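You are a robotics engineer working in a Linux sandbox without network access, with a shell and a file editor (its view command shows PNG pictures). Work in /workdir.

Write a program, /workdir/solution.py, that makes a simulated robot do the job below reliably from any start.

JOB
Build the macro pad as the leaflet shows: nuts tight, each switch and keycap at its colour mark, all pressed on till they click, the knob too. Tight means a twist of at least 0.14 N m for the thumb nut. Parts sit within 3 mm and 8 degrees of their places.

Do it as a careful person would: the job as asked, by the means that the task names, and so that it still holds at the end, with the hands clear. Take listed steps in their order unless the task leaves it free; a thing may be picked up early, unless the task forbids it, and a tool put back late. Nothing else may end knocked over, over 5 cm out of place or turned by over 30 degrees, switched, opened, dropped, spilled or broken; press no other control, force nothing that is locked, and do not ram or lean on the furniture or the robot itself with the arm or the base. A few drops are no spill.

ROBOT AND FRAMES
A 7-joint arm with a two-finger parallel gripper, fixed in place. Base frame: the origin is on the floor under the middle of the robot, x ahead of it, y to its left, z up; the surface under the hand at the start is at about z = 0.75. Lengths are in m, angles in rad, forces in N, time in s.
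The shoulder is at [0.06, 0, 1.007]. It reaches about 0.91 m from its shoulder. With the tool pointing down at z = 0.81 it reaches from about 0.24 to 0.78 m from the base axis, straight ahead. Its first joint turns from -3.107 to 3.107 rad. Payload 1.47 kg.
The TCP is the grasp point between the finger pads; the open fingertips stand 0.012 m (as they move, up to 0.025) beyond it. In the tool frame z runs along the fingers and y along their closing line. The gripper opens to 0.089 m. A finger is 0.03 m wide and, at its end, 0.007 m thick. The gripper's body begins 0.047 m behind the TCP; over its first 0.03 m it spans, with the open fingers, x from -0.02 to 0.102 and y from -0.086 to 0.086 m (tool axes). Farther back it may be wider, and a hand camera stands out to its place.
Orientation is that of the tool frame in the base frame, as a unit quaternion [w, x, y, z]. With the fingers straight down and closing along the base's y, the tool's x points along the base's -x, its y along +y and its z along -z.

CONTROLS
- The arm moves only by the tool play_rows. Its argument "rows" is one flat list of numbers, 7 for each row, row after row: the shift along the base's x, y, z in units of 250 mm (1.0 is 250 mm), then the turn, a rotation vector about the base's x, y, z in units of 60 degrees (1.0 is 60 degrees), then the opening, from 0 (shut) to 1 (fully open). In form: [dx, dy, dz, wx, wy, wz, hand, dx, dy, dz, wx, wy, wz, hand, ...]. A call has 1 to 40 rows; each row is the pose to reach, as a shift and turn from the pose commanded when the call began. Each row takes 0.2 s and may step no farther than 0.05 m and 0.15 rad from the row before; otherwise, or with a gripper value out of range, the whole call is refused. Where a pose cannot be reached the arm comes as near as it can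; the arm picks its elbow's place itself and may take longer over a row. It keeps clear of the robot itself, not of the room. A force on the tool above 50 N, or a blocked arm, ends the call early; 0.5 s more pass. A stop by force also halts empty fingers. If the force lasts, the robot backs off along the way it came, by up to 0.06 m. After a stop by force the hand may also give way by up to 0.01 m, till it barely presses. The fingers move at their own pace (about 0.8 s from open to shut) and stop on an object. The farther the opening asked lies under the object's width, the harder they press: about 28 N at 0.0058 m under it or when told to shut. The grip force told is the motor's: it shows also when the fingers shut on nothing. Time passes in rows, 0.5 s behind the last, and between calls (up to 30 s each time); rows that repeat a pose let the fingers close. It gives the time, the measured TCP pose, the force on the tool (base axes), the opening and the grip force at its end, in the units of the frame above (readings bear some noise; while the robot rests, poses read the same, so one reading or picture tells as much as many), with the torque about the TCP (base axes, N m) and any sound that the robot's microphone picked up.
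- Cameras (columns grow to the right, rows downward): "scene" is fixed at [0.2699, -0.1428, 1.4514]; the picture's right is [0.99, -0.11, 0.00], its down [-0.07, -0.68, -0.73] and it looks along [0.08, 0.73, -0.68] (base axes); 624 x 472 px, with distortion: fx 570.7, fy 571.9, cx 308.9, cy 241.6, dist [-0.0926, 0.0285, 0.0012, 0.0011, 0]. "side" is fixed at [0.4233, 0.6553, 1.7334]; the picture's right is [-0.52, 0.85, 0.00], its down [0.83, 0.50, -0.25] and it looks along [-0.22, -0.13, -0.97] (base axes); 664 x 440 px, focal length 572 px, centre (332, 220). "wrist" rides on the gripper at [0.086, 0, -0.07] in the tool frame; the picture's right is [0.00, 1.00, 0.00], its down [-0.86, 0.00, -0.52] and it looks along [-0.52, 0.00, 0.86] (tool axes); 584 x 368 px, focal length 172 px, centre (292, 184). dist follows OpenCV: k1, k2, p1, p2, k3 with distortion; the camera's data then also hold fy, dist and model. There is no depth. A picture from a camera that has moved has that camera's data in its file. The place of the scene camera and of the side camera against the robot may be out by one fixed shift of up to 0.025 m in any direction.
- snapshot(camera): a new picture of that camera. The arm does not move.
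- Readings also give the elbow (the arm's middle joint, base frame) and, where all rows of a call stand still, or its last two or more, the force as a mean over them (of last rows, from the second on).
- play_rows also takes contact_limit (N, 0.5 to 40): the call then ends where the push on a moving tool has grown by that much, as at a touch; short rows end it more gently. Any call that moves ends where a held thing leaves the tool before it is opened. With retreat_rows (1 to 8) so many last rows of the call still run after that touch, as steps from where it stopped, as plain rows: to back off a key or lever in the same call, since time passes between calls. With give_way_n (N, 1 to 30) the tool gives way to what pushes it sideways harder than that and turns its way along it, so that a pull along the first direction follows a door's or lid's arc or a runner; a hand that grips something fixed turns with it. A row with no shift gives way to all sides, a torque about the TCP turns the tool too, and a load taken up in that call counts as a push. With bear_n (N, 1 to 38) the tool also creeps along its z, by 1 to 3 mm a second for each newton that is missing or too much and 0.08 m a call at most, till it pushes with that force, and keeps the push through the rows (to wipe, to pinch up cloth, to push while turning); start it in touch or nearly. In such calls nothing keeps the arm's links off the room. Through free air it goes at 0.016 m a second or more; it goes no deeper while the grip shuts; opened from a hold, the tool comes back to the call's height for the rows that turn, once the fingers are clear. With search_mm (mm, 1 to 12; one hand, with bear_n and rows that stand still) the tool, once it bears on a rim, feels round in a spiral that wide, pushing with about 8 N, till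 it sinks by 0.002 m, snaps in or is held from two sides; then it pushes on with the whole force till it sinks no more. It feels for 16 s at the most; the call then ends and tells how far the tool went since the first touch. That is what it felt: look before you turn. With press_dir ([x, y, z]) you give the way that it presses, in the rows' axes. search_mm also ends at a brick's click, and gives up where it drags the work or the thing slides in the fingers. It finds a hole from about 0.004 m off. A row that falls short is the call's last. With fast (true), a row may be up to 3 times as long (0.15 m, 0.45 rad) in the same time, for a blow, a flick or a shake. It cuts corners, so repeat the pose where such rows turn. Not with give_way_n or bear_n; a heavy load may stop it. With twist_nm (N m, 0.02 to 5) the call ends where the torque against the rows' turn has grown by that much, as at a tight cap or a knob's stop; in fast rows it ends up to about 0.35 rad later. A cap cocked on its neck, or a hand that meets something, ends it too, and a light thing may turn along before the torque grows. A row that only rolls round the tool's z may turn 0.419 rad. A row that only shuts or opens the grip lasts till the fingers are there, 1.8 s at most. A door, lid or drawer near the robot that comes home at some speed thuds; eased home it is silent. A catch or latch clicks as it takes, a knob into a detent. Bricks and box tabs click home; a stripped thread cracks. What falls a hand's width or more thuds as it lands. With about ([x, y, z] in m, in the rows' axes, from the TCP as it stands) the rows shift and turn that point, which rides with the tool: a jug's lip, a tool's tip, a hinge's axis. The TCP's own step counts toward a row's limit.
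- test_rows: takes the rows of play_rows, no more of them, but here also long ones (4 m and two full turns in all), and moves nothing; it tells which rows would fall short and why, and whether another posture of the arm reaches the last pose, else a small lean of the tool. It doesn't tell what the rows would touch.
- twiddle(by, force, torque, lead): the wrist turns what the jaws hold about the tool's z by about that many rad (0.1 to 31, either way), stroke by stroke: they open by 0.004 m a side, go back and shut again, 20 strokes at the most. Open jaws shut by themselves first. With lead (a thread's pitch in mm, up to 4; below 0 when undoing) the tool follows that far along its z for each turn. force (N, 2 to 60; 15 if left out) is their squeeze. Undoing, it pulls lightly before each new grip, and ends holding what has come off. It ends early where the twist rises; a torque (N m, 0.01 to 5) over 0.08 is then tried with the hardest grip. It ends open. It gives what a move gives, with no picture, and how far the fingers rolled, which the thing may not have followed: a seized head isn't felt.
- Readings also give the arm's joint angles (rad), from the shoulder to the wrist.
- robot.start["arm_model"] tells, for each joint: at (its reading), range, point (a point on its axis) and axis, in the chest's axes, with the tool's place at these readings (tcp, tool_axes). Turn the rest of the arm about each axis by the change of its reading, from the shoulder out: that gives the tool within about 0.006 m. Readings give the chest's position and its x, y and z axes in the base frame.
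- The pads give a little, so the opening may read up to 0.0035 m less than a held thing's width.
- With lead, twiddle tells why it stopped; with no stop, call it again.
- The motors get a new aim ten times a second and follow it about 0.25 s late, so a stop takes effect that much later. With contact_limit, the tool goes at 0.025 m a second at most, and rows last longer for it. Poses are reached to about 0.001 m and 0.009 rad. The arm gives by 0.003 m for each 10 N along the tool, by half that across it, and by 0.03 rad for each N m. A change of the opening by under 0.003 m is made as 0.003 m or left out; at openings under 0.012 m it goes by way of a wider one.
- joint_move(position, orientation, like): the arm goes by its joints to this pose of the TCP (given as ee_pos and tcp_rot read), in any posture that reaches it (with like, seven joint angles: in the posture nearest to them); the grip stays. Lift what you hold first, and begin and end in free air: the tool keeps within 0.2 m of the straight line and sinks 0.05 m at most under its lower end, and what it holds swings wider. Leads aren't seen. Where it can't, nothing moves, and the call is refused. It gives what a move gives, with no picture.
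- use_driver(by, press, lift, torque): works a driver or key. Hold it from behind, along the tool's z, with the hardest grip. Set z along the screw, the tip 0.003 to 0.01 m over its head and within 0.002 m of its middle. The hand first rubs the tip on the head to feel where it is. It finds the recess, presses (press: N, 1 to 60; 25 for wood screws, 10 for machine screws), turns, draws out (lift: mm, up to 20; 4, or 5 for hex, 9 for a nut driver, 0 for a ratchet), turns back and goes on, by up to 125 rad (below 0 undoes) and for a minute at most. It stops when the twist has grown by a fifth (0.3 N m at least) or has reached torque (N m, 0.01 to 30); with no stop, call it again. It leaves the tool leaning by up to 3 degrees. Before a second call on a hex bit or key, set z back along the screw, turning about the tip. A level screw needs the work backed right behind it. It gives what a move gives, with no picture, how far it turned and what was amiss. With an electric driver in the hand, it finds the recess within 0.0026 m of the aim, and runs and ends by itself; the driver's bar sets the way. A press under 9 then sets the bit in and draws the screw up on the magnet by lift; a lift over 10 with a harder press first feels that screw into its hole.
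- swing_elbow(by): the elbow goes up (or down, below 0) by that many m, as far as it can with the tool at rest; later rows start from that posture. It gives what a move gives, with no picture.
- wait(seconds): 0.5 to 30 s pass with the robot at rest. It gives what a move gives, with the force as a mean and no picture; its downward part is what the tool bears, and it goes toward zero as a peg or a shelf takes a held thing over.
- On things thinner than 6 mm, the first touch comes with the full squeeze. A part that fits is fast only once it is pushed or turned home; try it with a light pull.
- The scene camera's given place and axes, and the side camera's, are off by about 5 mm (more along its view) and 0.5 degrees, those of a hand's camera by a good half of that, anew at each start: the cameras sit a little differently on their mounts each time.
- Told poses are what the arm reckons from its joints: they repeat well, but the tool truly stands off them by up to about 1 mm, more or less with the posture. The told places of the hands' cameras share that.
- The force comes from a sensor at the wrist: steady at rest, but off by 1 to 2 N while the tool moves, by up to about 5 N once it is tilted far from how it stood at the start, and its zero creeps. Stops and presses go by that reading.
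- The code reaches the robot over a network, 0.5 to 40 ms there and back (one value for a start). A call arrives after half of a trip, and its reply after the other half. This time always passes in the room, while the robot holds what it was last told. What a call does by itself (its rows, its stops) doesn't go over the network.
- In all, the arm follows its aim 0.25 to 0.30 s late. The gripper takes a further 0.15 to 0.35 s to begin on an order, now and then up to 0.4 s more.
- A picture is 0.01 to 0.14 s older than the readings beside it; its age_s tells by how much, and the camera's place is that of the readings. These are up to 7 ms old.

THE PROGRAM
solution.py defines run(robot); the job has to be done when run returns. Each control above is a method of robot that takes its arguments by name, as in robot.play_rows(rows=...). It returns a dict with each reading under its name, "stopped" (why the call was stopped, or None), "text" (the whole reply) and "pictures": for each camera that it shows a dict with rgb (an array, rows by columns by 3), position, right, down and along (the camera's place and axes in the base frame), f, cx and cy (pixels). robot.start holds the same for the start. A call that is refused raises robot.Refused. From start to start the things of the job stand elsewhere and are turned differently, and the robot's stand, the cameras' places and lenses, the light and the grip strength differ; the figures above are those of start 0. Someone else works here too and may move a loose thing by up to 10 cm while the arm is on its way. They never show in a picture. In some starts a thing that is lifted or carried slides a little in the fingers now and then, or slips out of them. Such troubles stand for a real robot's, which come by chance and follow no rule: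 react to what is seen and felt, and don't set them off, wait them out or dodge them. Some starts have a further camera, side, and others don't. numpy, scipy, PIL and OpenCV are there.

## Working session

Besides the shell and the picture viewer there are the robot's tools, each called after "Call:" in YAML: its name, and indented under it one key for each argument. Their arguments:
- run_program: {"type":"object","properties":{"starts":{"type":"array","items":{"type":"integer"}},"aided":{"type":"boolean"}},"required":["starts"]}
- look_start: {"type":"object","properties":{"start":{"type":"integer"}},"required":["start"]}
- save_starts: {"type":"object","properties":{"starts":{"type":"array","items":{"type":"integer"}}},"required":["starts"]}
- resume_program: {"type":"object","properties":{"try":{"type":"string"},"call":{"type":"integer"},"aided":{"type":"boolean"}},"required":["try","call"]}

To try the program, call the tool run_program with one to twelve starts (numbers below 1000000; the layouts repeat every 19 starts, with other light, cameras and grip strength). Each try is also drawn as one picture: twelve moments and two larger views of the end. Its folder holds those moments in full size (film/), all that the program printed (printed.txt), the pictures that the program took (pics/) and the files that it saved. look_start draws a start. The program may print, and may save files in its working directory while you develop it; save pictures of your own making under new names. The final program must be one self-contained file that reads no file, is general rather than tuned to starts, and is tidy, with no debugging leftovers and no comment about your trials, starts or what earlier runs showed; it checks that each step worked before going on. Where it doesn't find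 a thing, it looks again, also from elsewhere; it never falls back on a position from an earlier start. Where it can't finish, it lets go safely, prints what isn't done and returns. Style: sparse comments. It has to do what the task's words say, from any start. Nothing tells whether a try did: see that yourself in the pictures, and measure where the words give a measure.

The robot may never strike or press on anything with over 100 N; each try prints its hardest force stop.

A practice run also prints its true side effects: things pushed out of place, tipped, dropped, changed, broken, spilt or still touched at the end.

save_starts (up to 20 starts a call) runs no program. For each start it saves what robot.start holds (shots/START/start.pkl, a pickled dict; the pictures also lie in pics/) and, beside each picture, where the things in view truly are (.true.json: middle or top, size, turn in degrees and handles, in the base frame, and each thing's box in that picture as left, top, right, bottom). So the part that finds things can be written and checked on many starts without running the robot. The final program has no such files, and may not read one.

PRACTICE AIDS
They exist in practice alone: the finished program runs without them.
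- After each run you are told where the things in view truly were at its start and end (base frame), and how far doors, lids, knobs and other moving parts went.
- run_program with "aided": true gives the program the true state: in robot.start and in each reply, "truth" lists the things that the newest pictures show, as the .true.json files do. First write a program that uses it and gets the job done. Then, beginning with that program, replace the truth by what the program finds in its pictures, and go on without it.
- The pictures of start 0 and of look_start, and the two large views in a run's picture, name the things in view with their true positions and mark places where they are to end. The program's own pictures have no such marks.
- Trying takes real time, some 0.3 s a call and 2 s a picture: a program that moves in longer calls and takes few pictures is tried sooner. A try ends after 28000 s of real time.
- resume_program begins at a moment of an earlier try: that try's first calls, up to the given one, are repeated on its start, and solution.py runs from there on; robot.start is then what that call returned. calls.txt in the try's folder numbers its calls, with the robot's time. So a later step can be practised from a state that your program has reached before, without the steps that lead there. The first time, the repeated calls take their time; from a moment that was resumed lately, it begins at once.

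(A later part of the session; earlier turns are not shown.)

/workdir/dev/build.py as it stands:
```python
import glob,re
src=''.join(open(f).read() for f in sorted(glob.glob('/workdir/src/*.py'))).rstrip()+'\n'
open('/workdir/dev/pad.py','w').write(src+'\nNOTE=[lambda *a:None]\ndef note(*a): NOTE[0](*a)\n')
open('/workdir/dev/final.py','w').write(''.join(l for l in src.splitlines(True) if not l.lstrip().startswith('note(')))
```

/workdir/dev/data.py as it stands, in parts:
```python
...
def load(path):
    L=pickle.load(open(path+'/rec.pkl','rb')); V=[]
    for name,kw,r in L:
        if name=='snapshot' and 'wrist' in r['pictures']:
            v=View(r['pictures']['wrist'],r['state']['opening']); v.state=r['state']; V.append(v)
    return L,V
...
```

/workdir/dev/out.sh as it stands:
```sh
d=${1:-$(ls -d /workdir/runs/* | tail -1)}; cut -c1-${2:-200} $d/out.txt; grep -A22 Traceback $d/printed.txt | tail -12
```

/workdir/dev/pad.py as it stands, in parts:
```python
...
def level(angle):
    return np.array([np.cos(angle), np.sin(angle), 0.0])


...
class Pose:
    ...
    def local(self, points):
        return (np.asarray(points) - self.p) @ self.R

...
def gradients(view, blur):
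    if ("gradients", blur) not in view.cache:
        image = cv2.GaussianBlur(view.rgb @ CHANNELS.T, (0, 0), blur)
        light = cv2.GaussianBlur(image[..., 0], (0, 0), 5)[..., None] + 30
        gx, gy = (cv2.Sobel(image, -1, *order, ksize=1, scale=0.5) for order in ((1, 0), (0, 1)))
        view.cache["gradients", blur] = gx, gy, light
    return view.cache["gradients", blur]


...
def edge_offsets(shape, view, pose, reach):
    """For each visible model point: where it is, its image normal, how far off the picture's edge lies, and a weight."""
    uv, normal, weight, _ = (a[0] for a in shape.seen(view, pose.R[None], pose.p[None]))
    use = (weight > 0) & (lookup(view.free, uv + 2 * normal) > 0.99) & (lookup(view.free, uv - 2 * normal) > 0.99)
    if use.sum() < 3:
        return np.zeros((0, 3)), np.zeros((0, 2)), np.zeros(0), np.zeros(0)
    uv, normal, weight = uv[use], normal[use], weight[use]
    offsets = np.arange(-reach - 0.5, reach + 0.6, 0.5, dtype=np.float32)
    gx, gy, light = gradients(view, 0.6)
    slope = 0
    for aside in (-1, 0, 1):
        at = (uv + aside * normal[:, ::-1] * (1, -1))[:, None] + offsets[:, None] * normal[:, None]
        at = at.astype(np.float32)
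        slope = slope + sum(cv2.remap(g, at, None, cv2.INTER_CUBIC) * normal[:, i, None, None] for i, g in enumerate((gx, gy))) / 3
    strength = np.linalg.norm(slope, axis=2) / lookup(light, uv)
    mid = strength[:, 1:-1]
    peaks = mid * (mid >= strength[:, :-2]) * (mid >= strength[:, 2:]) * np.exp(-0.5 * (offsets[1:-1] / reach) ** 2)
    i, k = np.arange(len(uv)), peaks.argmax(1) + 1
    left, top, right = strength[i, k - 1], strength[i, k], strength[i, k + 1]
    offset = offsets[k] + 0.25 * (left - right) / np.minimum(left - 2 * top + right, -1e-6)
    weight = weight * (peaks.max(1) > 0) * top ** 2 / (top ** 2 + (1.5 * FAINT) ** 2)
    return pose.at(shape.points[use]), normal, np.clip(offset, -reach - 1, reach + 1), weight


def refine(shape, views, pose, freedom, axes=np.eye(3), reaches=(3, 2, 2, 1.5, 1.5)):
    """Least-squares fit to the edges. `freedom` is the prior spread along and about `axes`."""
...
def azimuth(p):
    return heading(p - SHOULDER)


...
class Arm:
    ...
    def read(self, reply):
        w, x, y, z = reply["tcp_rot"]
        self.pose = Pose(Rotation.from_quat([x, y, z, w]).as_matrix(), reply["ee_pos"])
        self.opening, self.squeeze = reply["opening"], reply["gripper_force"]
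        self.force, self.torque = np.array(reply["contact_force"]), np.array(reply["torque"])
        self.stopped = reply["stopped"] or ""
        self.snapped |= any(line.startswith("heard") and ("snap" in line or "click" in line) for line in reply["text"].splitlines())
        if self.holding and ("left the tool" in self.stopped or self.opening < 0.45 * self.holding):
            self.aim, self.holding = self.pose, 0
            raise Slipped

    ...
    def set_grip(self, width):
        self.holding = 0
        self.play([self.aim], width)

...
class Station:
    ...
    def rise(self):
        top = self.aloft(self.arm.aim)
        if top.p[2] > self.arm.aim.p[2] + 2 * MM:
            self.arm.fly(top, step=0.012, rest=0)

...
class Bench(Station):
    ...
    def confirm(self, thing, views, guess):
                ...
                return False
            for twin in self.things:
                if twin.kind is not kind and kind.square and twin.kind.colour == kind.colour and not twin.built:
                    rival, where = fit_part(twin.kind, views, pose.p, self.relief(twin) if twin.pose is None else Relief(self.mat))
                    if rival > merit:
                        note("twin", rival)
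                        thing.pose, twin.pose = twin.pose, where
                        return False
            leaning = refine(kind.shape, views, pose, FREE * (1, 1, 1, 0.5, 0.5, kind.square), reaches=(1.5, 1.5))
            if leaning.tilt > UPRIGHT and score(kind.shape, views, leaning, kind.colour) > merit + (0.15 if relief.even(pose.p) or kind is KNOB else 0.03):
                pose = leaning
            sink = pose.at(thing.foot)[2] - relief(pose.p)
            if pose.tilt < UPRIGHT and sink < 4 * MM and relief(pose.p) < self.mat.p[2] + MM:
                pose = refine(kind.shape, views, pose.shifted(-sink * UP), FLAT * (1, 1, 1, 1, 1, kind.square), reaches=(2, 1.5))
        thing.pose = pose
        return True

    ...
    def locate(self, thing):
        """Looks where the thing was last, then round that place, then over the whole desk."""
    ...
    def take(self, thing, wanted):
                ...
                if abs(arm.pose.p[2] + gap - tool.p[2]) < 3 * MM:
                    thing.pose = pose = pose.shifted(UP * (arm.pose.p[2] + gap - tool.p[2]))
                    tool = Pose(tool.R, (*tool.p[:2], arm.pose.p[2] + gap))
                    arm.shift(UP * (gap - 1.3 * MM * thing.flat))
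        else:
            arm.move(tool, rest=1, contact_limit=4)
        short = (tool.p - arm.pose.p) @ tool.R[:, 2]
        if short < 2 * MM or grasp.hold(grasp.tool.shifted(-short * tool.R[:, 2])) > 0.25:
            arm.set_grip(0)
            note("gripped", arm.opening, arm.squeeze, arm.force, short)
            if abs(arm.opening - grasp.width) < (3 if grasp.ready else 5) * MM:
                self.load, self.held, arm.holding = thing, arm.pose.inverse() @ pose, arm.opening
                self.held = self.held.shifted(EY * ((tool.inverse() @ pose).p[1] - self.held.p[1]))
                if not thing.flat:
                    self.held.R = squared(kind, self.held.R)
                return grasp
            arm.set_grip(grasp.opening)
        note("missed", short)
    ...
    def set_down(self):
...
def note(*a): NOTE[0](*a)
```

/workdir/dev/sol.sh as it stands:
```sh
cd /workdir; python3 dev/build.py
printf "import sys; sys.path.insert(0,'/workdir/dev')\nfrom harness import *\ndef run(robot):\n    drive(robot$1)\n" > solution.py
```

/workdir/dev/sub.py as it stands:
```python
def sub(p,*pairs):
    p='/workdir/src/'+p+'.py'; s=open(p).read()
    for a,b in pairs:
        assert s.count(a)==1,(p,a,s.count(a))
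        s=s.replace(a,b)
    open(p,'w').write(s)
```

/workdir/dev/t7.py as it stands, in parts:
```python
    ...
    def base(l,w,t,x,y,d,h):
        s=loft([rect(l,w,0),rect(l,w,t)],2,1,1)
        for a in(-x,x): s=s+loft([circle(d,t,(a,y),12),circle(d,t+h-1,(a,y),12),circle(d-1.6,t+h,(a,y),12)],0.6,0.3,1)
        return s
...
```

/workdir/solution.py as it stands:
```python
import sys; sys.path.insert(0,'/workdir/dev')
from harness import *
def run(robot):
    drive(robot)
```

```bash
cd /workdir; bash dev/out.sh runs/033_start108 150 | awk -F'[/ ]' '($1>217 && $1<470) || /^  #/' | grep -v "stroke.*False" | head -100
```

```text
221/48 confirm thumb nut 0.54 [501.7 484.6 783]y-59.3t[-2.8 -5.9]
226/48 stroke 2.38 [0.8 0.8 -0.1] -39.7m 21.6m True
227/48 snug [-4 26]
233/50 pad 0.59 0.57 [-0.2 -0.3 0]y0.1t[0 0]
233/50 confirm thumb nut 0.77 [501.2 483.6 783]y-179.5t[-10.3 5.4]
237/52 confirm thumb nut 0.74 [500.8 484.4 783.1]y119.0t[-6 9.8]
237/52 grasp False 8.65 0.80 21.8m 31.8m [-1.9 -3.7 20.8]y-102.9t[-11.5 -0.5]v
239/53 hover 0.64 [-0.4 -1.1 0.2]y0.0t[0 -0]
240/53 touched [-0.4 -0.2 -0.6]mm 0.7m
242/53 gripped 22.0m 28.20 [-0.3 0.7 0.3] 0.2m
243/53 snagged [-2.7 -2.1 0.1]
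250/55 confirm thumb nut 0.70 [501 483.6 782.6]y0.0t[0 0]
255/55 stroke 2.37 [0.4 0.3 0.5] -70.0m 21.6m True
256/55 snug [-7 24]
262/57 pad 0.59 0.60 [0.2 -0.4 0]y-0.3t[0 0]
262/57 confirm thumb nut 0.79 [500.4 483.2 782.7]y118.5t[-5.8 6.9]
266/59 confirm thumb nut 0.76 [501 483.1 783.9]y178.7t[-8.8 0.4]
266/59 grasp False 8.24 0.85 21.5m 31.5m [0.2 10.8 17.5]y-91.2t[-8.8 0.2]v
268/60 hover 0.63 [0.1 -1.3 0.2]y0.0t[-0 -0]
269/60 touched [0.3 -0.1 -0.7]mm 0.7m
271/60 gripped 21.6m 28.20 [-3.5 -1.1 0.4] 0.5m
272/60 snagged [-3.7 -1.7 0.1]
279/62 confirm thumb nut 0.54 [500.9 483 782.8]y177.5t[-4.3 -9.1]
279/62 grasp False 8.00 0.75 21.4m 31.4m [-3.3 1.3 19.7]y157.8t[-3.8 -9.4]v
281/63 hover 0.57 [-0.1 0.1 -0]y-0.0t[-0 0]
282/63 touched [-0.1 0.5 -0.7]mm 0.7m
284/63 gripped 21.2m 27.50 [-1.3 -0.7 0.7] 0.3m
285/63 snagged [-2.9 -2.1 0.6]
292/65 confirm thumb nut 0.71 [499.4 482.4 782]y58.7t[-5.5 12.5]
292/65 grasp False 8.24 0.70 21.5m 31.5m [2.4 -1.6 22.1]y-34.0t[-7.6 -11.3]v
294/66 hover 0.59 [0.7 -0.2 0.2]y0.0t[-0 -0]
295/66 touched [0.2 0.2 -0.6]mm 0.7m
297/66 gripped 22.0m 28.20 [-0.8 0.4 -0.1] 0.4m
298/66 snagged [-2.3 -1.8 0]
305/68 confirm thumb nut 0.70 [499.8 482.2 782.3]y0.0t[0 0]
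310/68 stroke 2.37 [0 -0.3 -0.1] -30.1m 21.2m True
312/68 snug [-3 23 27]
318/70 pad 0.60 0.58 [0.2 -1 0]y-0.6t[0 0]
318/70 confirm thumb nut 0.75 [499.4 481.1 782.7]y-179.8t[-11.3 3.8]
322/72 confirm thumb nut 0.75 [499.8 482.1 782.7]y0.0t[0 0]
322/72 grasp True 0.0m 0.62 21.5m 31.5m [0 0 22]y0.0t[0 0]v
324/73 hover 0.64 [0.2 -0.1 0]y0.0t[0 0]
326/73 gripped 21.6m 28.20 [-0.7 0 0.1] -0.3m
327/73 pull [0.6 0.5 -4.6]
327/73 held fast [0 0.3 -4.5]
335/75 confirm thumb nut 0.55 [499.8 481.7 783]y1.7t[-3.4 -5.8]
340/75 stroke 2.34 [1.1 1.4 -0.2] 10.9m 21.6m True
341/75 snug [1.1 26]
347/77 pad 0.61 0.60 [-0.1 -0.1 0]y-0.1t[0 0]
347/77 confirm thumb nut 0.80 [498.9 481.6 782.4]y120.2t[-4.1 6.6]
347/77 BUILT thumb nut
351/79 confirm thumb nut 0.78 [619.3 359.6 759.4]y58.1t[23 22.9]
351/79 grasp False 8.00 0.70 21.5m 31.5m [3.1 11.1 18]y74.5t[-31.3 8.7]v
354/80 hover 0.60 [-0.1 -0.5 0.3]y-0.0t[0 0]
355/80 touched [-0.2 0.4 -0.2]mm 0.7m
357/80 gripped 21.2m 27.30 [-0.2 -0.2 0.2] -0.5m
360/81 in hand 0.61 [1.1 -0 1.1]y-0.0t[-0 10.3]
360/81 set down [581.7 387.3 788.1]y139.8t[0 0]v
370/83 confirm thumb nut 0.84 [577.8 390.9 761.1]y0.0t[0 0]
370/83 grasp True 0.0m 0.62 21.5m 31.5m [0 0 22]y90.0t[0 0]v
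373/84 hover 0.87 [-0 -0.5 0]y0.0t[0 0]
375/84 gripped 22.0m 28.30 [-0.6 0 0.4] -0.2m
380/85 pad 0.64 0.39 [0.1 -0.6 0]y-0.5t[0 0]
380/85 in hand 0.82 [-0 -0.1 -0.1]y-0.0t[0 -0]
384/85 nut on 2.0m [-0.7 0.1 0.4]
385/85 pushed 2.0m [-2.2 -1.9 2.3]
387/85 turned 2.6m [-2 2.7 0.6]
388/85 pull [-1.2 3.7 -0.8]
389/85 pull [-0.7 4.7 -3.4]
438/85 stroke -0.63 [0.4 0.5 -0.1] -0.17 21.2m True
440/85 snug [-16.9 19 23]
446/87 pad 0.62 0.56 [0.4 0.6 0]y0.5t[0 0]
446/87 confirm thumb nut 0.74 [359.8 627.2 782.2]y0.0t[0 0]
446/87 BUILT thumb nut
450/89 confirm red switch 0.84 [399.1 460.6 764.1]y51.4t[0 0]
450/89 grasp True 0.15 0.39 15.5m 25.5m [0 -5 23.2]y90.0t[0 0]v
453/90 hover 28.8m [1.2 -0.7 0]y-0.1t[0 0]
458/92 confirm red switch 24.5m [405.3 460 759.6]y45.0t[0 0]
458/92 search red switch [360.3 401.5 763.9]y50.2t[0 0]
462/94 confirm red switch 0.81 [360.3 401.5 763.8]y49.8t[0 0]
462/94 grasp True 0.15 0.39 15.5m 25.5m [0 -5 23.2]y90.0t[0 0]v
465/95 hover 0.77 [-0.3 -0.7 0]y0.1t[0 0]
467/95 gripped 15.7m 28.10 [-0.6 -0.3 -0.2] -0.5m
```

```bash
cd /workdir; bash dev/out.sh runs/033_start103 150 | awk -F'[/ ]' '($1>169 && $1<196) || ($1>252 && $1<330) || ($1>437 && $1<470) || /^  #/' | grep -v "stroke.*False" | head -100
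```

```text
173/44 confirm thumb nut 0.86 [640.4 -53.7 760.7]y0.0t[0 0]
173/44 grasp True 0.0m 0.62 21.5m 31.5m [0 0 22]y90.0t[0 0]v
176/45 hover 0.84 [-0.2 -0.6 0]y0.0t[0 0]
178/45 gripped 22.1m 28.10 [-0.1 0 0.5] -0.2m
  #180 play_rows [0.6402, -0.0547, 0.7927] F [0.0, 0.5, 0.0] o 0.0 stopped in row 1: the held thing left the tool; the commanded pose is now the measu
180/45 SLIPPED [640.1 -54.9 760.2]y0.0t[0 0.2]
185/47 confirm thumb nut 0.66 [639.4 -54.4 760.3]y0.0t[0 0]
185/47 grasp True 0.0m 0.62 21.5m 31.5m [0 0 22]y90.0t[0 0]v
188/48 hover 0.84 [0 -0.6 0]y0.0t[0 0]
190/48 gripped 22.1m 27.40 [-0.2 0.1 0.2] -0.3m
195/49 pad 0.60 0.42 [0.4 -0.4 0]y-0.0t[0 0]
195/49 in hand 0.85 [0.3 -0 0.3]y0.0t[0 -0]
254/49 snug [-21 16 24]
260/51 pad 0.58 0.53 [0 -0 0]y-0.6t[0 0]
260/51 confirm thumb nut 0.80 [695.2 39.7 782]y-178.5t[0.6 8.4]
264/53 confirm thumb nut 0.74 [694.8 39.7 782.4]y59.3t[2.5 15.5]
264/53 grasp False 8.80 0.78 21.9m 31.9m [-1.2 -2.6 21.4]y-83.1t[-14.5 -6]v
266/54 hover 0.62 [0.6 -1.3 0.4]y0.0t[0 0]
267/54 touched [0.3 0.2 -0.9]mm 0.7m
269/54 gripped 21.8m 28.80 [-1.2 -0.8 0.5] -0.6m
270/54 snagged [-0.6 0 0.2]
277/56 confirm thumb nut 0.68 [696.1 39.9 781.7]y0.0t[0 0]
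282/56 stroke 2.02 [0 -0.6 -0.4] -90.1m 21.1m True
284/56 snug [-9 21 27.9]
290/58 pad 0.58 0.54 [0 0.2 0]y0.0t[0 0]
290/58 confirm thumb nut 0.77 [696.1 39.8 781.9]y0.0t[0 0]
290/58 BUILT thumb nut
294/60 confirm thumb nut 0.83 [623.5 -117.7 760.2]y0.0t[0 0]
294/60 grasp True 0.0m 0.62 21.5m 31.5m [0 0 22]y90.0t[0 0]v
297/61 hover 0.79 [-0.3 -0.4 0]y0.0t[0 0]
299/61 gripped 21.8m 28.10 [0.2 0.1 0.6] -0.2m
  #302 play_rows [0.6334, 0.0349, 0.8308] F [0.2, 0.2, -0.1] o 0.0 stopped in row 6: the held thing left the tool; the commanded pose is now the measu
302/61 SLIPPED [633.5 34.7 760.2]y29.3t[-0.1 0.1]
306/63 confirm thumb nut -7.5m [624.5 41.5 764.4]y-48.7t[53.1 -38.4]
306/63 search thumb nut [627 -22.7 759.8]y0.0t[0 0]
310/65 confirm thumb nut 0.64 [626.9 -22.1 759.9]y0.0t[0 0]
310/65 grasp True 0.0m 0.62 21.5m 31.5m [0 0 22]y0.0t[0 0]v
313/66 hover 0.83 [-0.3 -0.2 0]y0.0t[0 0]
315/66 gripped 21.8m 28.30 [0.2 0.1 0.3] -0.2m
321/67 pad 0.66 0.42 [-0.6 -0.8 0]y-0.0t[0 0]
321/67 in hand 0.84 [0.3 -0 0.2]y-0.0t[-0 -0]
325/67 nut on 0.2m [2 0 -0.3]
326/67 pushed 0.9m [0.3 0 0.4]
328/67 turned 2.8m [-0.5 -0.6 -4.7]
441/79 confirm yellow switch 0.79 [599.6 -23.7 763.8]y0.6t[0 0]
441/79 grasp True 0.15 0.39 15.5m 25.5m [0 5 23.2]y-90.0t[0 0]v
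444/80 hover 0.73 [0 0.6 0]y-0.1t[0 0]
446/80 gripped 15.6m 27.20 [-0.1 0.4 0.5] -0.4m
  #449 play_rows [0.622, 0.0906, 0.8334] F [-0.2, 0.3, 0.3] o 0.0 stopped in row 15: the held thing left the tool; the commanded pose is now the measu
449/80 SLIPPED [626.7 92 762.6]y107.1t[-0.1 -0.1]
453/82 confirm yellow switch 0.79 [624.5 76.1 763.7]y92.8t[0 0]
453/82 grasp True 0.15 0.39 15.5m 25.5m [5 0 23.2]y180.0t[0 0]v
456/83 hover 0.75 [0.6 -0 0]y-0.1t[0 0]
458/83 gripped 15.6m 28.00 [-0.1 0.5 0.3] -0.1m
464/84 pad 0.77 0.71 [0.4 0.3 0]y0.2t[0 0]
464/84 in hand 0.49 [-0 -0 0]y0.0t[0 -0]
```

```bash
cd /workdir/dev; cat > /tmp/e.py <<'E'
import sys; sys.path.insert(0,'/workdir/dev')
from sub import sub
sub('c_fit',("""    if ("gradients", blur) not in view.cache:
        image = cv2.GaussianBlur(view.rgb @ CHANNELS.T, (0, 0), blur)
        light = cv2.GaussianBlur(image[..., 0], (0, 0), 5)[..., None] + 30
        gx, gy = (cv2.Sobel(image, -1, *order, ksize=1, scale=0.5) for order in ((1, 0), (0, 1)))
        view.cache["gradients", blur] = gx, gy, light
    return view.cache["gradients", blur]
""","""    image = cv2.GaussianBlur(view.rgb @ CHANNELS.T, (0, 0), blur)
    gx, gy = (cv2.Sobel(image, -1, *order, ksize=1, scale=0.5) for order in ((1, 0), (0, 1)))
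    return gx, gy, cv2.GaussianBlur(image[..., 0], (0, 0), 5)[..., None] + 30
"""),("""    gx, gy, light = gradients(view, 0.6)
""","""    if "gradients" not in view.cache:
        view.cache["gradients"] = gradients(view, 0.6)
    gx, gy, light = view.cache["gradients"]
"""))
sub('f_arm',("self.opening < 0.45 * self.holding)","self.opening < 0.55 * self.grip + 0.45 * self.holding)"))
sub('h_bench',("""            arm.set_grip(0)
            note("gripped\"""","""            # the fingertips dip as they close, so round a wide thing they close no farther than a full squeeze needs
            arm.set_grip(grasp.width - 9 * MM if grasp.width > 0.03 else 0)
            note("gripped\""""),
("""            leaning = refine(kind""","""            if not kind.square and pose.tilt < 0.3 and np.linalg.norm((self.base @ thing.seat).local(pose.p)[:2]) < 3 * MM:
                pose = refine(kind.shape, views, Pose(self.base.R, pose.p), FREE * (1, 1, 1, 0, 0, 0), reaches=(2, 1.5))
                thing.pose = pose
                return True
            leaning = refine(kind"""))
E
python3 /tmp/e.py; cd ..; bash dev/sol.sh; cd dev; python3 m1.py | tail -3; ls ../runs/033_start103/ | head -50 | tr '\n' ' '; ls ../runs/033_start103/film
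```

```text
base peak 352 now 348 cpu 7.2
missing peak 436 now 366 cpu 19.1
{('field', 2.0): 1679, ('field', 1.0): 1679, 'gradients': 5876, 'hsv': 2518, 'board': 839, 'red': 839, 'orange': 839, 'yellow': 839, 'green': 839, 'blue': 839, 'purple': 839, 'brass': 839}
calls.txt ck_125.pkl ck_169.pkl ck_180.pkl ck_260.pkl ck_273.pkl ck_290.pkl ck_302.pkl ck_36.pkl ck_386.pkl ck_414.pkl ck_437.pkl ck_449.pkl ck_478.pkl ck_505.pkl ck_533.pkl ck_560.pkl ck_584.pkl ck_607.pkl ck_626.pkl ck_650.pkl ck_673.pkl ck_694.pkl ck_70.pkl ck_717.pkl film film.png out.txt pics printed.txt rec.pkl solution.py 00_0s.png
01_64s.png
02_104s.png
03_164s.png
04_231s.png
05_321s.png
06_444s.png
07_611s.png
08_797s.png
09_996s.png
10_1168s.png
11_1332s.png
```

View /workdir/runs/033_start103/film.png

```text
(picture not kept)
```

```bash
cd /workdir/dev; cat > j1.py <<'E'
import pickle,glob,sys,numpy as np
np.set_printoptions(precision=2,suppress=True,linewidth=170)
for d in sorted(sum([glob.glob('/workdir/runs/'+a+'*') for a in sys.argv[1:]],[])):
    try: L=pickle.load(open(d+'/rec.pkl','rb'))
    except Exception: continue
    R=[r for n,k,r in L if 'ee_pos' in r]
    if d.endswith('103'): print([k for k in R[5].keys()])
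    key=[k for k in R[5] if 'joint' in k][0]
    J=np.array([r[key] for r in R]); E=np.array([r['elbow'] for r in R])
    print(d[-12:],'j3',J[::len(J)//10,2],'min elbow z',E[:,2].min().round(3),'j5',J[:,4].min().round(2),J[:,4].max().round(2))
E
python3 j1.py 032 033
```

```text
s/032_start1 j3 [ 0.03 -0.46 -0.4   0.3  -0.45 -0.53 -0.34 -0.58 -0.67  0.12 -0.7 ] min elbow z 1.063 j5 -0.35 0.53
/032_start12 j3 [-0.39  0.11 -0.36 -0.23  0.13  0.04  0.13  0.65  0.2   0.28] min elbow z 1.077 j5 -0.65 0.25
/032_start13 j3 [-0.   -0.04 -0.43  0.16 -0.01  0.17  0.3   0.65  0.25  0.12] min elbow z 1.065 j5 -0.55 0.68
/032_start18 j3 [ 0.01 -0.62  0.15 -0.   -0.07 -0.02  0.09  0.48  0.17  0.09] min elbow z 1.038 j5 -0.64 0.49
s/032_start2 j3 [ 0.04 -0.12 -0.68 -0.01 -0.18  0.05  0.16  0.21  0.89  1.97  0.93] min elbow z 1.079 j5 -0.88 2.08
s/032_start9 j3 [ 0.01  0.45 -0.23  0.52  0.53  0.45  0.02  0.39  0.63  0.86  1.3 ] min elbow z 1.057 j5 -0.84 0.28
['stopped', 'text', 'time', 'ee_pos', 'tcp_rot', 'contact_force', 'torque', 'opening', 'gripper_force', 'joint angles', 'elbow', "joints allow a turn about the tool's z of", 'chest position', 'chest axes', 'pictures']
033_start103 j3 [-0.34 -0.08  0.44  0.5  -0.13 -0.28 -0.12  0.51  0.44  0.99  1.06] min elbow z 1.032 j5 -0.98 0.28
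033_start104 j3 [ 0.    0.42 -0.2   0.3   0.57  0.59  0.55  0.72  1.07  0.85  0.74] min elbow z 1.065 j5 -0.91 0.28
033_start106 j3 [-0.52  0.3   0.12 -0.23  0.26 -0.07 -0.48  0.16  0.55  2.21  2.27] min elbow z 1.176 j5 -0.67 1.01
033_start107 j3 [ 0.01 -0.39 -0.08 -0.15 -0.8  -0.5  -0.33 -0.02  0.32  0.57  0.48] min elbow z 1.124 j5 -0.44 0.68
033_start108 j3 [ 0.01 -0.05 -0.4  -0.45 -0.42  0.35  0.04  0.39  0.38  0.13  0.74] min elbow z 1.067 j5 -0.66 0.64
```

```bash
cd /workdir/dev; cat > j1.py <<'E'
import pickle,glob,sys,numpy as np
np.set_printoptions(precision=2,suppress=True,linewidth=170)
for d in sorted(sum([glob.glob('/workdir/runs/'+a+'*') for a in sys.argv[1:]],[])):
    try: L=pickle.load(open(d+'/rec.pkl','rb'))
    except Exception: continue
    R=[r for n,k,r in L if 'ee_pos' in r]
    J=np.array([r['joint angles'] for r in R]); E=np.array([r['elbow'] for r in R])-(0.06,0,1.007); T=np.array([r['ee_pos'] for r in R])-(0.06,0,1.007)
    side=(T[:,0]*E[:,1]-T[:,1]*E[:,0])/np.hypot(T[:,0],T[:,1])
    print(d[-12:],'side',side[::len(J)//10],'range',side.min().round(2),side.max().round(2),'j1',J[:,0].min().round(2),J[:,0].max().round(2))
E
python3 j1.py 032 033
```

```text
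s/032_start1 side [ 0.    0.08  0.05 -0.04  0.06  0.07  0.04  0.09  0.07 -0.03  0.11] range -0.09 0.12 j1 0.36 1.78
/032_start12 side [-0.04 -0.01  0.06  0.05 -0.01 -0.01 -0.02 -0.06 -0.03 -0.03] range -0.1 0.07 j1 0.18 1.54
/032_start13 side [ 0.    0.    0.05 -0.01  0.   -0.02 -0.03 -0.09 -0.03 -0.02] range -0.09 0.16 j1 0.18 1.84
/032_start18 side [ 0.    0.07 -0.02  0.   -0.    0.   -0.01 -0.04 -0.02 -0.01] range -0.11 0.13 j1 0.06 2.07
s/032_start2 side [ 0.    0.01  0.09  0.    0.02 -0.   -0.02 -0.03 -0.11  0.02 -0.12] range -0.16 0.14 j1 -1.7 1.92
s/032_start9 side [-0.   -0.04  0.03 -0.06 -0.06 -0.05 -0.   -0.04 -0.07 -0.11 -0.13] range -0.15 0.04 j1 -0.72 1.62
033_start103 side [-0.03  0.01 -0.06 -0.06  0.01  0.03  0.01 -0.06 -0.01 -0.13 -0.13] range -0.18 0.04 j1 -1.52 0.95
033_start104 side [ 0.   -0.04  0.02 -0.03 -0.03 -0.07 -0.06 -0.08 -0.15 -0.09 -0.08] range -0.16 0.04 j1 -0.56 1.78
033_start106 side [-0.12 -0.05 -0.02  0.03 -0.03  0.01  0.05 -0.02 -0.07  0.08  0.11] range -0.12 0.22 j1 -1.71 1.74
033_start107 side [ 0.    0.05  0.01  0.02  0.1   0.02  0.04  0.   -0.03 -0.07 -0.06] range -0.08 0.11 j1 -0.1 1.68
033_start108 side [ 0.    0.01  0.05  0.05  0.05 -0.03 -0.   -0.05 -0.05 -0.01 -0.09] range -0.11 0.16 j1 -0.04 1.83
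```

```bash
cd /workdir/dev; cat > /tmp/e.py <<'E'
import sys; sys.path.insert(0,'/workdir/dev')
from sub import sub
sub('f_arm',("""        self.stopped = reply["stopped"] or ""
""","""        self.stopped, self.elbow = reply["stopped"] or "", np.array(reply["elbow"])
"""),("""    def unwind(self, pose):
""","""    def lift_elbow(self):
        \"\"\"Over many moves the elbow wanders off to one side.\"\"\"
        if abs((self.elbow - SHOULDER) @ level(azimuth(self.pose.p) + np.pi / 2)) > 0.08:
            note("elbow", self.elbow)
            with suppress(self.robot.Refused):
                self.read(self.robot.swing_elbow(by=0.15))
                self.aim = self.pose
            note("elbow now", self.elbow, (self.elbow - SHOULDER) @ level(azimuth(self.pose.p) + np.pi / 2))

    def unwind(self, pose):
"""),("""        try:
            self.read(self.robot.joint_move(position=pose.p.tolist(), orientation=[float(v) for v in (w, x, y, z)], like=[float(v) for v in like]))
            self.aim = self.pose
        except self.robot.Refused:
            pass
""","""        with suppress(self.robot.Refused):
            self.read(self.robot.joint_move(position=pose.p.tolist(), orientation=[float(v) for v in (w, x, y, z)], like=[float(v) for v in like]))
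            self.aim = self.pose
"""))
sub('a_geom',("import copy\n","import copy\nfrom contextlib import suppress\n"))
sub('i_job',("""        self.locate(thing)
        if thing.flat and""","""        self.rise()
        arm.lift_elbow()
        self.locate(thing)
        if thing.flat and"""),
("""        try:
            if self.arm.holding:
                self.set_down()
        except Slipped:
            pass
        if self.mat is not None:
            self.rise()
            self.arm.fly(Pose(self.arm.aim.R, (*self.arm.aim.p[:2], self.mat.p[2] + 0.2)))
""","""        with suppress(Slipped, self.robot.Refused):
            if self.arm.holding:
                self.set_down()
        with suppress(Slipped, self.robot.Refused):
            if self.mat is not None:
                self.rise()
                self.arm.fly(Pose(self.arm.aim.R, (*self.arm.aim.p[:2], self.mat.p[2] + 0.2)))
"""))
E
python3 /tmp/e.py; cd ..; bash dev/sol.sh; python3 -c "
for s in (114,115,117,118,119,120,121,124): print(s,s%19,end=' | ')"
```

```text
114 0 | 115 1 | 117 3 | 118 4 | 119 5 | 120 6 | 121 7 | 124 10 | 
```

Call:
run_program:
  starts: [114,115,117,118,119,120]

```text
start 114: the program ran to its end; ended at 1270 s after 827 calls; force stops 0; side effects: none; picture: runs/034_start114/film.png
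truly, at the start (base frame, m): circuit board middle [0.084, 0.786, 0.774], turned -50.0 degrees; spacer frame middle [0.01, 0.687, 0.763], turned 132.0 degrees; switch plate middle [0.109, 0.675, 0.765], turned -45.0 degrees; thumb nut middle [0.467, 0.409, 0.761], turned 160.0 degrees; thumb nut middle [0.547, 0.437, 0.76], turned 124.0 degrees; red key switch middle [0.336, 0.442, 0.764], turned -45.0 degrees; orange key switch middle [0.2, 0.568, 0.764], turned 44.0 degrees; yellow key switch middle [0.426, 0.386, 0.764], turned 155.0 degrees; green key switch middle [0.301, 0.525, 0.764], turned 54.0 degrees; blue key switch middle [0.371, 0.407, 0.764], turned -45.0 degrees; purple key switch middle [0.336, 0.493, 0.764], turned 35.0 degrees; red keycap middle [0.23, 0.43, 0.761], turned -146.0 degrees; orange keycap middle [0.34, 0.374, 0.761], turned -175.0 degrees; yellow keycap middle [0.228, 0.359, 0.759], turned 158.0 degrees; green keycap middle [0.321, 0.267, 0.759], turned -67.0 degrees; blue keycap middle [0.242, 0.504, 0.761], turned -131.0 degrees
truly, at the end (base frame, m): circuit board middle [0.353, 0.55, 0.779], turned -46.0 degrees; spacer frame middle [0.351, 0.55, 0.774], turned -46.0 degrees; switch plate middle [0.353, 0.55, 0.776], turned -45.0 degrees; thumb nut middle [0.429, 0.484, 0.783], turned -178.0 degrees; thumb nut middle [0.287, 0.628, 0.783], turned 174.0 degrees; red key switch middle [0.302, 0.601, 0.78], turned -46.0 degrees; orange key switch middle [0.318, 0.585, 0.78], turned 45.0 degrees; yellow key switch middle [0.334, 0.569, 0.78], turned -46.0 degrees; green key switch middle [0.349, 0.553, 0.78], turned 135.0 degrees; blue key switch middle [0.365, 0.537, 0.78], turned -45.0 degrees; purple key switch middle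 [0.381, 0.521, 0.78], turned 135.0 degrees; red keycap middle [0.302, 0.601, 0.79], turned -135.0 degrees; orange keycap middle [0.318, 0.585, 0.79], turned -136.0 degrees; yellow keycap middle [0.334, 0.569, 0.79], turned -46.0 degrees; green keycap middle [0.349, 0.553, 0.79], turned -45.0 degrees; blue keycap middle [0.365, 0.537, 0.79], turned -135.0 degrees

start 115: the program ran to its end; ended at 1221 s after 800 calls; force stops 0; side effects: none; picture: runs/034_start115/film.png
truly, at the start (base frame, m): circuit board middle [0.253, 0.667, 0.773], turned 143.0 degrees; spacer frame middle [0.225, 0.579, 0.766], turned -45.0 degrees; switch plate middle [0.21, 0.674, 0.764], turned 134.0 degrees; thumb nut middle [0.649, 0.398, 0.761], turned -45.0 degrees; thumb nut middle [0.66, 0.31, 0.761], turned -51.0 degrees; red key switch middle [0.525, 0.418, 0.764], turned -123.0 degrees; orange key switch middle [0.374, 0.561, 0.764], turned 92.0 degrees; yellow key switch middle [0.583, 0.336, 0.764], turned -45.0 degrees; green key switch middle [0.425, 0.477, 0.764], turned 47.0 degrees; blue key switch middle [0.548, 0.325, 0.764], turned 151.0 degrees; purple key switch middle [0.477, 0.442, 0.764], turned -45.0 degrees; red keycap middle [0.385, 0.455, 0.761], turned -152.0 degrees; orange keycap middle [0.474, 0.287, 0.761], turned 3.0 degrees; yellow keycap middle [0.438, 0.407, 0.761], turned 30.0 degrees; green keycap middle [0.534, 0.287, 0.761], turned -45.0 degrees; blue keycap middle [0.334, 0.434, 0.761], turned -17.0 degrees
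truly, at the end (base frame, m): circuit board middle [0.53, 0.517, 0.779], turned -45.0 degrees; spacer frame middle [0.531, 0.516, 0.774], turned -45.0 degrees; switch plate middle [0.53, 0.517, 0.776], turned -46.0 degrees; thumb nut middle [0.607, 0.45, 0.783], turned 21.0 degrees; thumb nut middle [0.465, 0.594, 0.783], turned 36.0 degrees; red key switch middle [0.48, 0.569, 0.78], turned 44.0 degrees; orange key switch middle [0.495, 0.552, 0.78], turned 134.0 degrees; yellow key switch middle [0.511, 0.536, 0.78], turned -46.0 degrees; green key switch middle [0.527, 0.52, 0.78], turned 45.0 degrees; blue key switch middle [0.543, 0.504, 0.78], turned -46.0 degrees; purple key switch middle [0.558, 0.488, 0.78], turned -46.0 degrees; red keycap middle [0.48, 0.569, 0.79], turned -136.0 degrees; orange keycap middle [0.495, 0.552, 0.79], turned 44.0 degrees; yellow keycap middle [0.511, 0.536, 0.79], turned 44.0 degrees; green keycap middle [0.527, 0.52, 0.79], turned 134.0 degrees; blue keycap middle [0.543, 0.504, 0.79], turned 134.0 degrees

start 117: the program ran to its end; ended at 1504 s after 878 calls; force stops 0; side effects: none; picture: runs/034_start117/film.png
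truly, at the start (base frame, m): circuit board middle [0.027, 0.651, 0.775], turned -66.0 degrees; spacer frame middle [0.013, 0.508, 0.766], turned -45.0 degrees; switch plate middle [0.074, 0.569, 0.765], turned -45.0 degrees; thumb nut middle [0.455, 0.282, 0.761], turned -144.0 degrees; thumb nut middle [0.501, 0.272, 0.761], turned -132.0 degrees; red key switch middle [0.294, 0.354, 0.764], turned -12.0 degrees; orange key switch middle [0.21, 0.448, 0.764], turned 80.0 degrees; yellow key switch middle [0.392, 0.304, 0.764], turned 142.0 degrees; green key switch middle [0.23, 0.407, 0.764], turned -45.0 degrees; blue key switch middle [0.318, 0.325, 0.764], turned 80.0 degrees; purple key switch middle [0.229, 0.351, 0.764], turned -29.0 degrees; red keycap middle [0.18, 0.357, 0.761], turned -45.0 degrees; orange keycap middle [0.286, 0.251, 0.761], turned -45.0 degrees; yellow keycap middle [0.161, 0.292, 0.76], turned -136.0 degrees; green keycap middle [0.299, 0.168, 0.761], turned -44.0 degrees; blue keycap middle [0.097, 0.348, 0.759], turned -94.0 degrees
truly, at the end (base frame, m): circuit board middle [0.319, 0.448, 0.779], turned -45.0 degrees; spacer frame middle [0.319, 0.448, 0.774], turned -45.0 degrees; switch plate middle [0.318, 0.448, 0.776], turned -46.0 degrees; thumb nut middle [0.395, 0.381, 0.783], turned -64.0 degrees; thumb nut middle [0.253, 0.525, 0.783], turned -37.0 degrees; red key switch middle [0.268, 0.499, 0.78], turned 135.0 degrees; orange key switch middle [0.283, 0.483, 0.78], turned -136.0 degrees; yellow key switch middle [0.299, 0.467, 0.78], turned -45.0 degrees; green key switch middle [0.315, 0.451, 0.78], turned -45.0 degrees; blue key switch middle [0.331, 0.435, 0.78], turned 135.0 degrees; purple key switch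 middle [0.347, 0.419, 0.78], turned -46.0 degrees; red keycap middle [0.268, 0.499, 0.79], turned -46.0 degrees; orange keycap middle [0.283, 0.483, 0.79], turned -45.0 degrees; yellow keycap middle [0.252, 0.419, 0.761], turned -24.0 degrees; green keycap middle [0.299, 0.169, 0.761], turned -44.0 degrees; blue keycap middle [0.095, 0.347, 0.758], turned -96.0 degrees

start 118: the program ran to its end; ended at 1085 s after 701 calls; force stops 0; side effects: none; picture: runs/034_start118/film.png
truly, at the start (base frame, m): circuit board middle [0.255, 0.619, 0.773], turned 131.0 degrees; spacer frame middle [0.235, 0.455, 0.764], turned 135.0 degrees; switch plate middle [0.215, 0.569, 0.765], turned -45.0 degrees; thumb nut middle [0.564, 0.328, 0.761], turned 115.0 degrees; thumb nut middle [0.635, 0.346, 0.76], turned -157.0 degrees; red key switch middle [0.442, 0.336, 0.764], turned -45.0 degrees; orange key switch middle [0.351, 0.481, 0.764], turned 32.0 degrees; yellow key switch middle [0.513, 0.265, 0.764], turned -45.0 degrees; green key switch middle [0.385, 0.403, 0.764], turned 44.0 degrees; blue key switch middle [0.512, 0.31, 0.764], turned 132.0 degrees; purple key switch middle [0.438, 0.398, 0.764], turned -114.0 degrees; red keycap middle [0.345, 0.385, 0.761], turned -66.0 degrees; orange keycap middle [0.428, 0.251, 0.761], turned -45.0 degrees; yellow keycap middle [0.329, 0.265, 0.76], turned -86.0 degrees; green keycap middle [0.451, 0.205, 0.761], turned -148.0 degrees; blue keycap middle [0.279, 0.343, 0.761], turned 139.0 degrees
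truly, at the end (base frame, m): circuit board middle [0.46, 0.445, 0.779], turned -45.0 degrees; spacer frame middle [0.459, 0.446, 0.774], turned -45.0 degrees; switch plate middle [0.459, 0.445, 0.776], turned -45.0 degrees; thumb nut middle [0.536, 0.38, 0.783], turned -179.0 degrees; thumb nut middle [0.394, 0.523, 0.783], turned -78.0 degrees; red key switch middle [0.409, 0.496, 0.78], turned 135.0 degrees; orange key switch middle [0.425, 0.48, 0.78], turned 135.0 degrees; yellow key switch middle [0.44, 0.464, 0.78], turned 135.0 degrees; green key switch middle [0.456, 0.448, 0.78], turned -135.0 degrees; blue key switch middle [0.472, 0.432, 0.78], turned 135.0 degrees; purple key switch middle [0.488, 0.417, 0.78], turned -45.0 degrees; red keycap middle [0.409, 0.496, 0.79], turned -46.0 degrees; orange keycap middle [0.425, 0.48, 0.79], turned -45.0 degrees; yellow keycap middle [0.44, 0.464, 0.79], turned 135.0 degrees; green keycap middle [0.456, 0.448, 0.79], turned 45.0 degrees; blue keycap middle [0.472, 0.432, 0.79], turned -45.0 degrees

start 119: the program ran to its end; ended at 1176 s after 755 calls; force stops 0; side effects: none; picture: runs/034_start119/film.png
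truly, at the start (base frame, m): circuit board middle [0.328, 0.604, 0.775], turned -63.0 degrees; spacer frame middle [0.258, 0.514, 0.766], turned 134.0 degrees; switch plate middle [0.286, 0.569, 0.765], turned -45.0 degrees; thumb nut middle [0.649, 0.327, 0.761], turned -45.0 degrees; thumb nut middle [0.696, 0.303, 0.761], turned -157.0 degrees; red key switch middle [0.513, 0.336, 0.764], turned -45.0 degrees; orange key switch middle [0.405, 0.415, 0.764], turned -36.0 degrees; yellow key switch middle [0.568, 0.226, 0.764], turned 116.0 degrees; green key switch middle [0.442, 0.407, 0.764], turned -45.0 degrees; blue key switch middle [0.548, 0.301, 0.764], turned -45.0 degrees; purple key switch middle [0.518, 0.384, 0.764], turned -58.0 degrees; red keycap middle [0.364, 0.298, 0.759], turned -145.0 degrees; orange keycap middle [0.438, 0.225, 0.759], turned -60.0 degrees; yellow keycap middle [0.428, 0.322, 0.761], turned -45.0 degrees; green keycap middle [0.481, 0.208, 0.761], turned -12.0 degrees; blue keycap middle [0.331, 0.336, 0.76], turned -159.0 degrees
truly, at the end (base frame, m): circuit board middle [0.528, 0.445, 0.779], turned -45.0 degrees; spacer frame middle [0.528, 0.445, 0.774], turned -45.0 degrees; switch plate middle [0.528, 0.445, 0.776], turned -45.0 degrees; thumb nut middle [0.606, 0.379, 0.783], turned 21.0 degrees; thumb nut middle [0.462, 0.521, 0.783], turned -76.0 degrees; red key switch middle [0.477, 0.496, 0.78], turned -45.0 degrees; orange key switch middle [0.493, 0.48, 0.78], turned -45.0 degrees; yellow key switch middle [0.509, 0.464, 0.78], turned -135.0 degrees; green key switch middle [0.525, 0.448, 0.78], turned 45.0 degrees; blue key switch middle [0.541, 0.432, 0.78], turned 135.0 degrees; purple key switch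 middle [0.557, 0.416, 0.78], turned 45.0 degrees; red keycap middle [0.477, 0.496, 0.79], turned -135.0 degrees; orange keycap middle [0.493, 0.48, 0.79], turned 135.0 degrees; yellow keycap middle [0.509, 0.464, 0.79], turned -44.0 degrees; green keycap middle [0.525, 0.448, 0.79], turned 135.0 degrees; blue keycap middle [0.541, 0.432, 0.79], turned -45.0 degrees

start 120: the program ran to its end; ended at 1146 s after 736 calls; force stops 0; side effects: none; picture: runs/034_start120/film.png
truly, at the start (base frame, m): circuit board middle [0.274, 0.586, 0.775], turned -40.0 degrees; spacer frame middle [0.213, 0.459, 0.766], turned 141.0 degrees; switch plate middle [0.251, 0.534, 0.765], turned -45.0 degrees; thumb nut middle [0.651, 0.301, 0.761], turned 12.0 degrees; thumb nut middle [0.656, 0.249, 0.761], turned -45.0 degrees; red key switch middle [0.52, 0.314, 0.764], turned -13.0 degrees; orange key switch middle [0.349, 0.419, 0.764], turned -131.0 degrees; yellow key switch middle [0.548, 0.23, 0.764], turned -45.0 degrees; green key switch middle [0.406, 0.371, 0.764], turned -45.0 degrees; blue key switch middle [0.513, 0.265, 0.764], turned -45.0 degrees; purple key switch middle [0.453, 0.32, 0.764], turned 78.0 degrees; red keycap middle [0.396, 0.327, 0.761], turned 141.0 degrees; orange keycap middle [0.455, 0.183, 0.761], turned -50.0 degrees; yellow keycap middle [0.357, 0.255, 0.761], turned -128.0 degrees; green keycap middle [0.457, 0.128, 0.759], turned -107.0 degrees; blue keycap middle [0.368, 0.362, 0.761], turned -26.0 degrees
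truly, at the end (base frame, m): circuit board middle [0.491, 0.407, 0.779], turned -45.0 degrees; spacer frame middle [0.491, 0.407, 0.774], turned -45.0 degrees; switch plate middle [0.492, 0.407, 0.776], turned -45.0 degrees; thumb nut middle [0.569, 0.341, 0.783], turned 64.0 degrees; thumb nut middle [0.426, 0.484, 0.783], turned 40.0 degrees; red key switch middle [0.441, 0.458, 0.78], turned 45.0 degrees; orange key switch middle [0.457, 0.442, 0.78], turned -135.0 degrees; yellow key switch middle [0.473, 0.426, 0.78], turned 135.0 degrees; green key switch middle [0.488, 0.41, 0.78], turned -135.0 degrees; blue key switch middle [0.504, 0.394, 0.78], turned 135.0 degrees; purple key switch middle [0.52, 0.378, 0.78], turned -135.0 degrees; red keycap middle [0.441, 0.458, 0.79], turned -46.0 degrees; orange keycap middle [0.457, 0.442, 0.79], turned 134.0 degrees; yellow keycap middle [0.473, 0.426, 0.79], turned -135.0 degrees; green keycap middle [0.488, 0.41, 0.79], turned -135.0 degrees; blue keycap middle [0.504, 0.394, 0.79], turned 135.0 degrees
```

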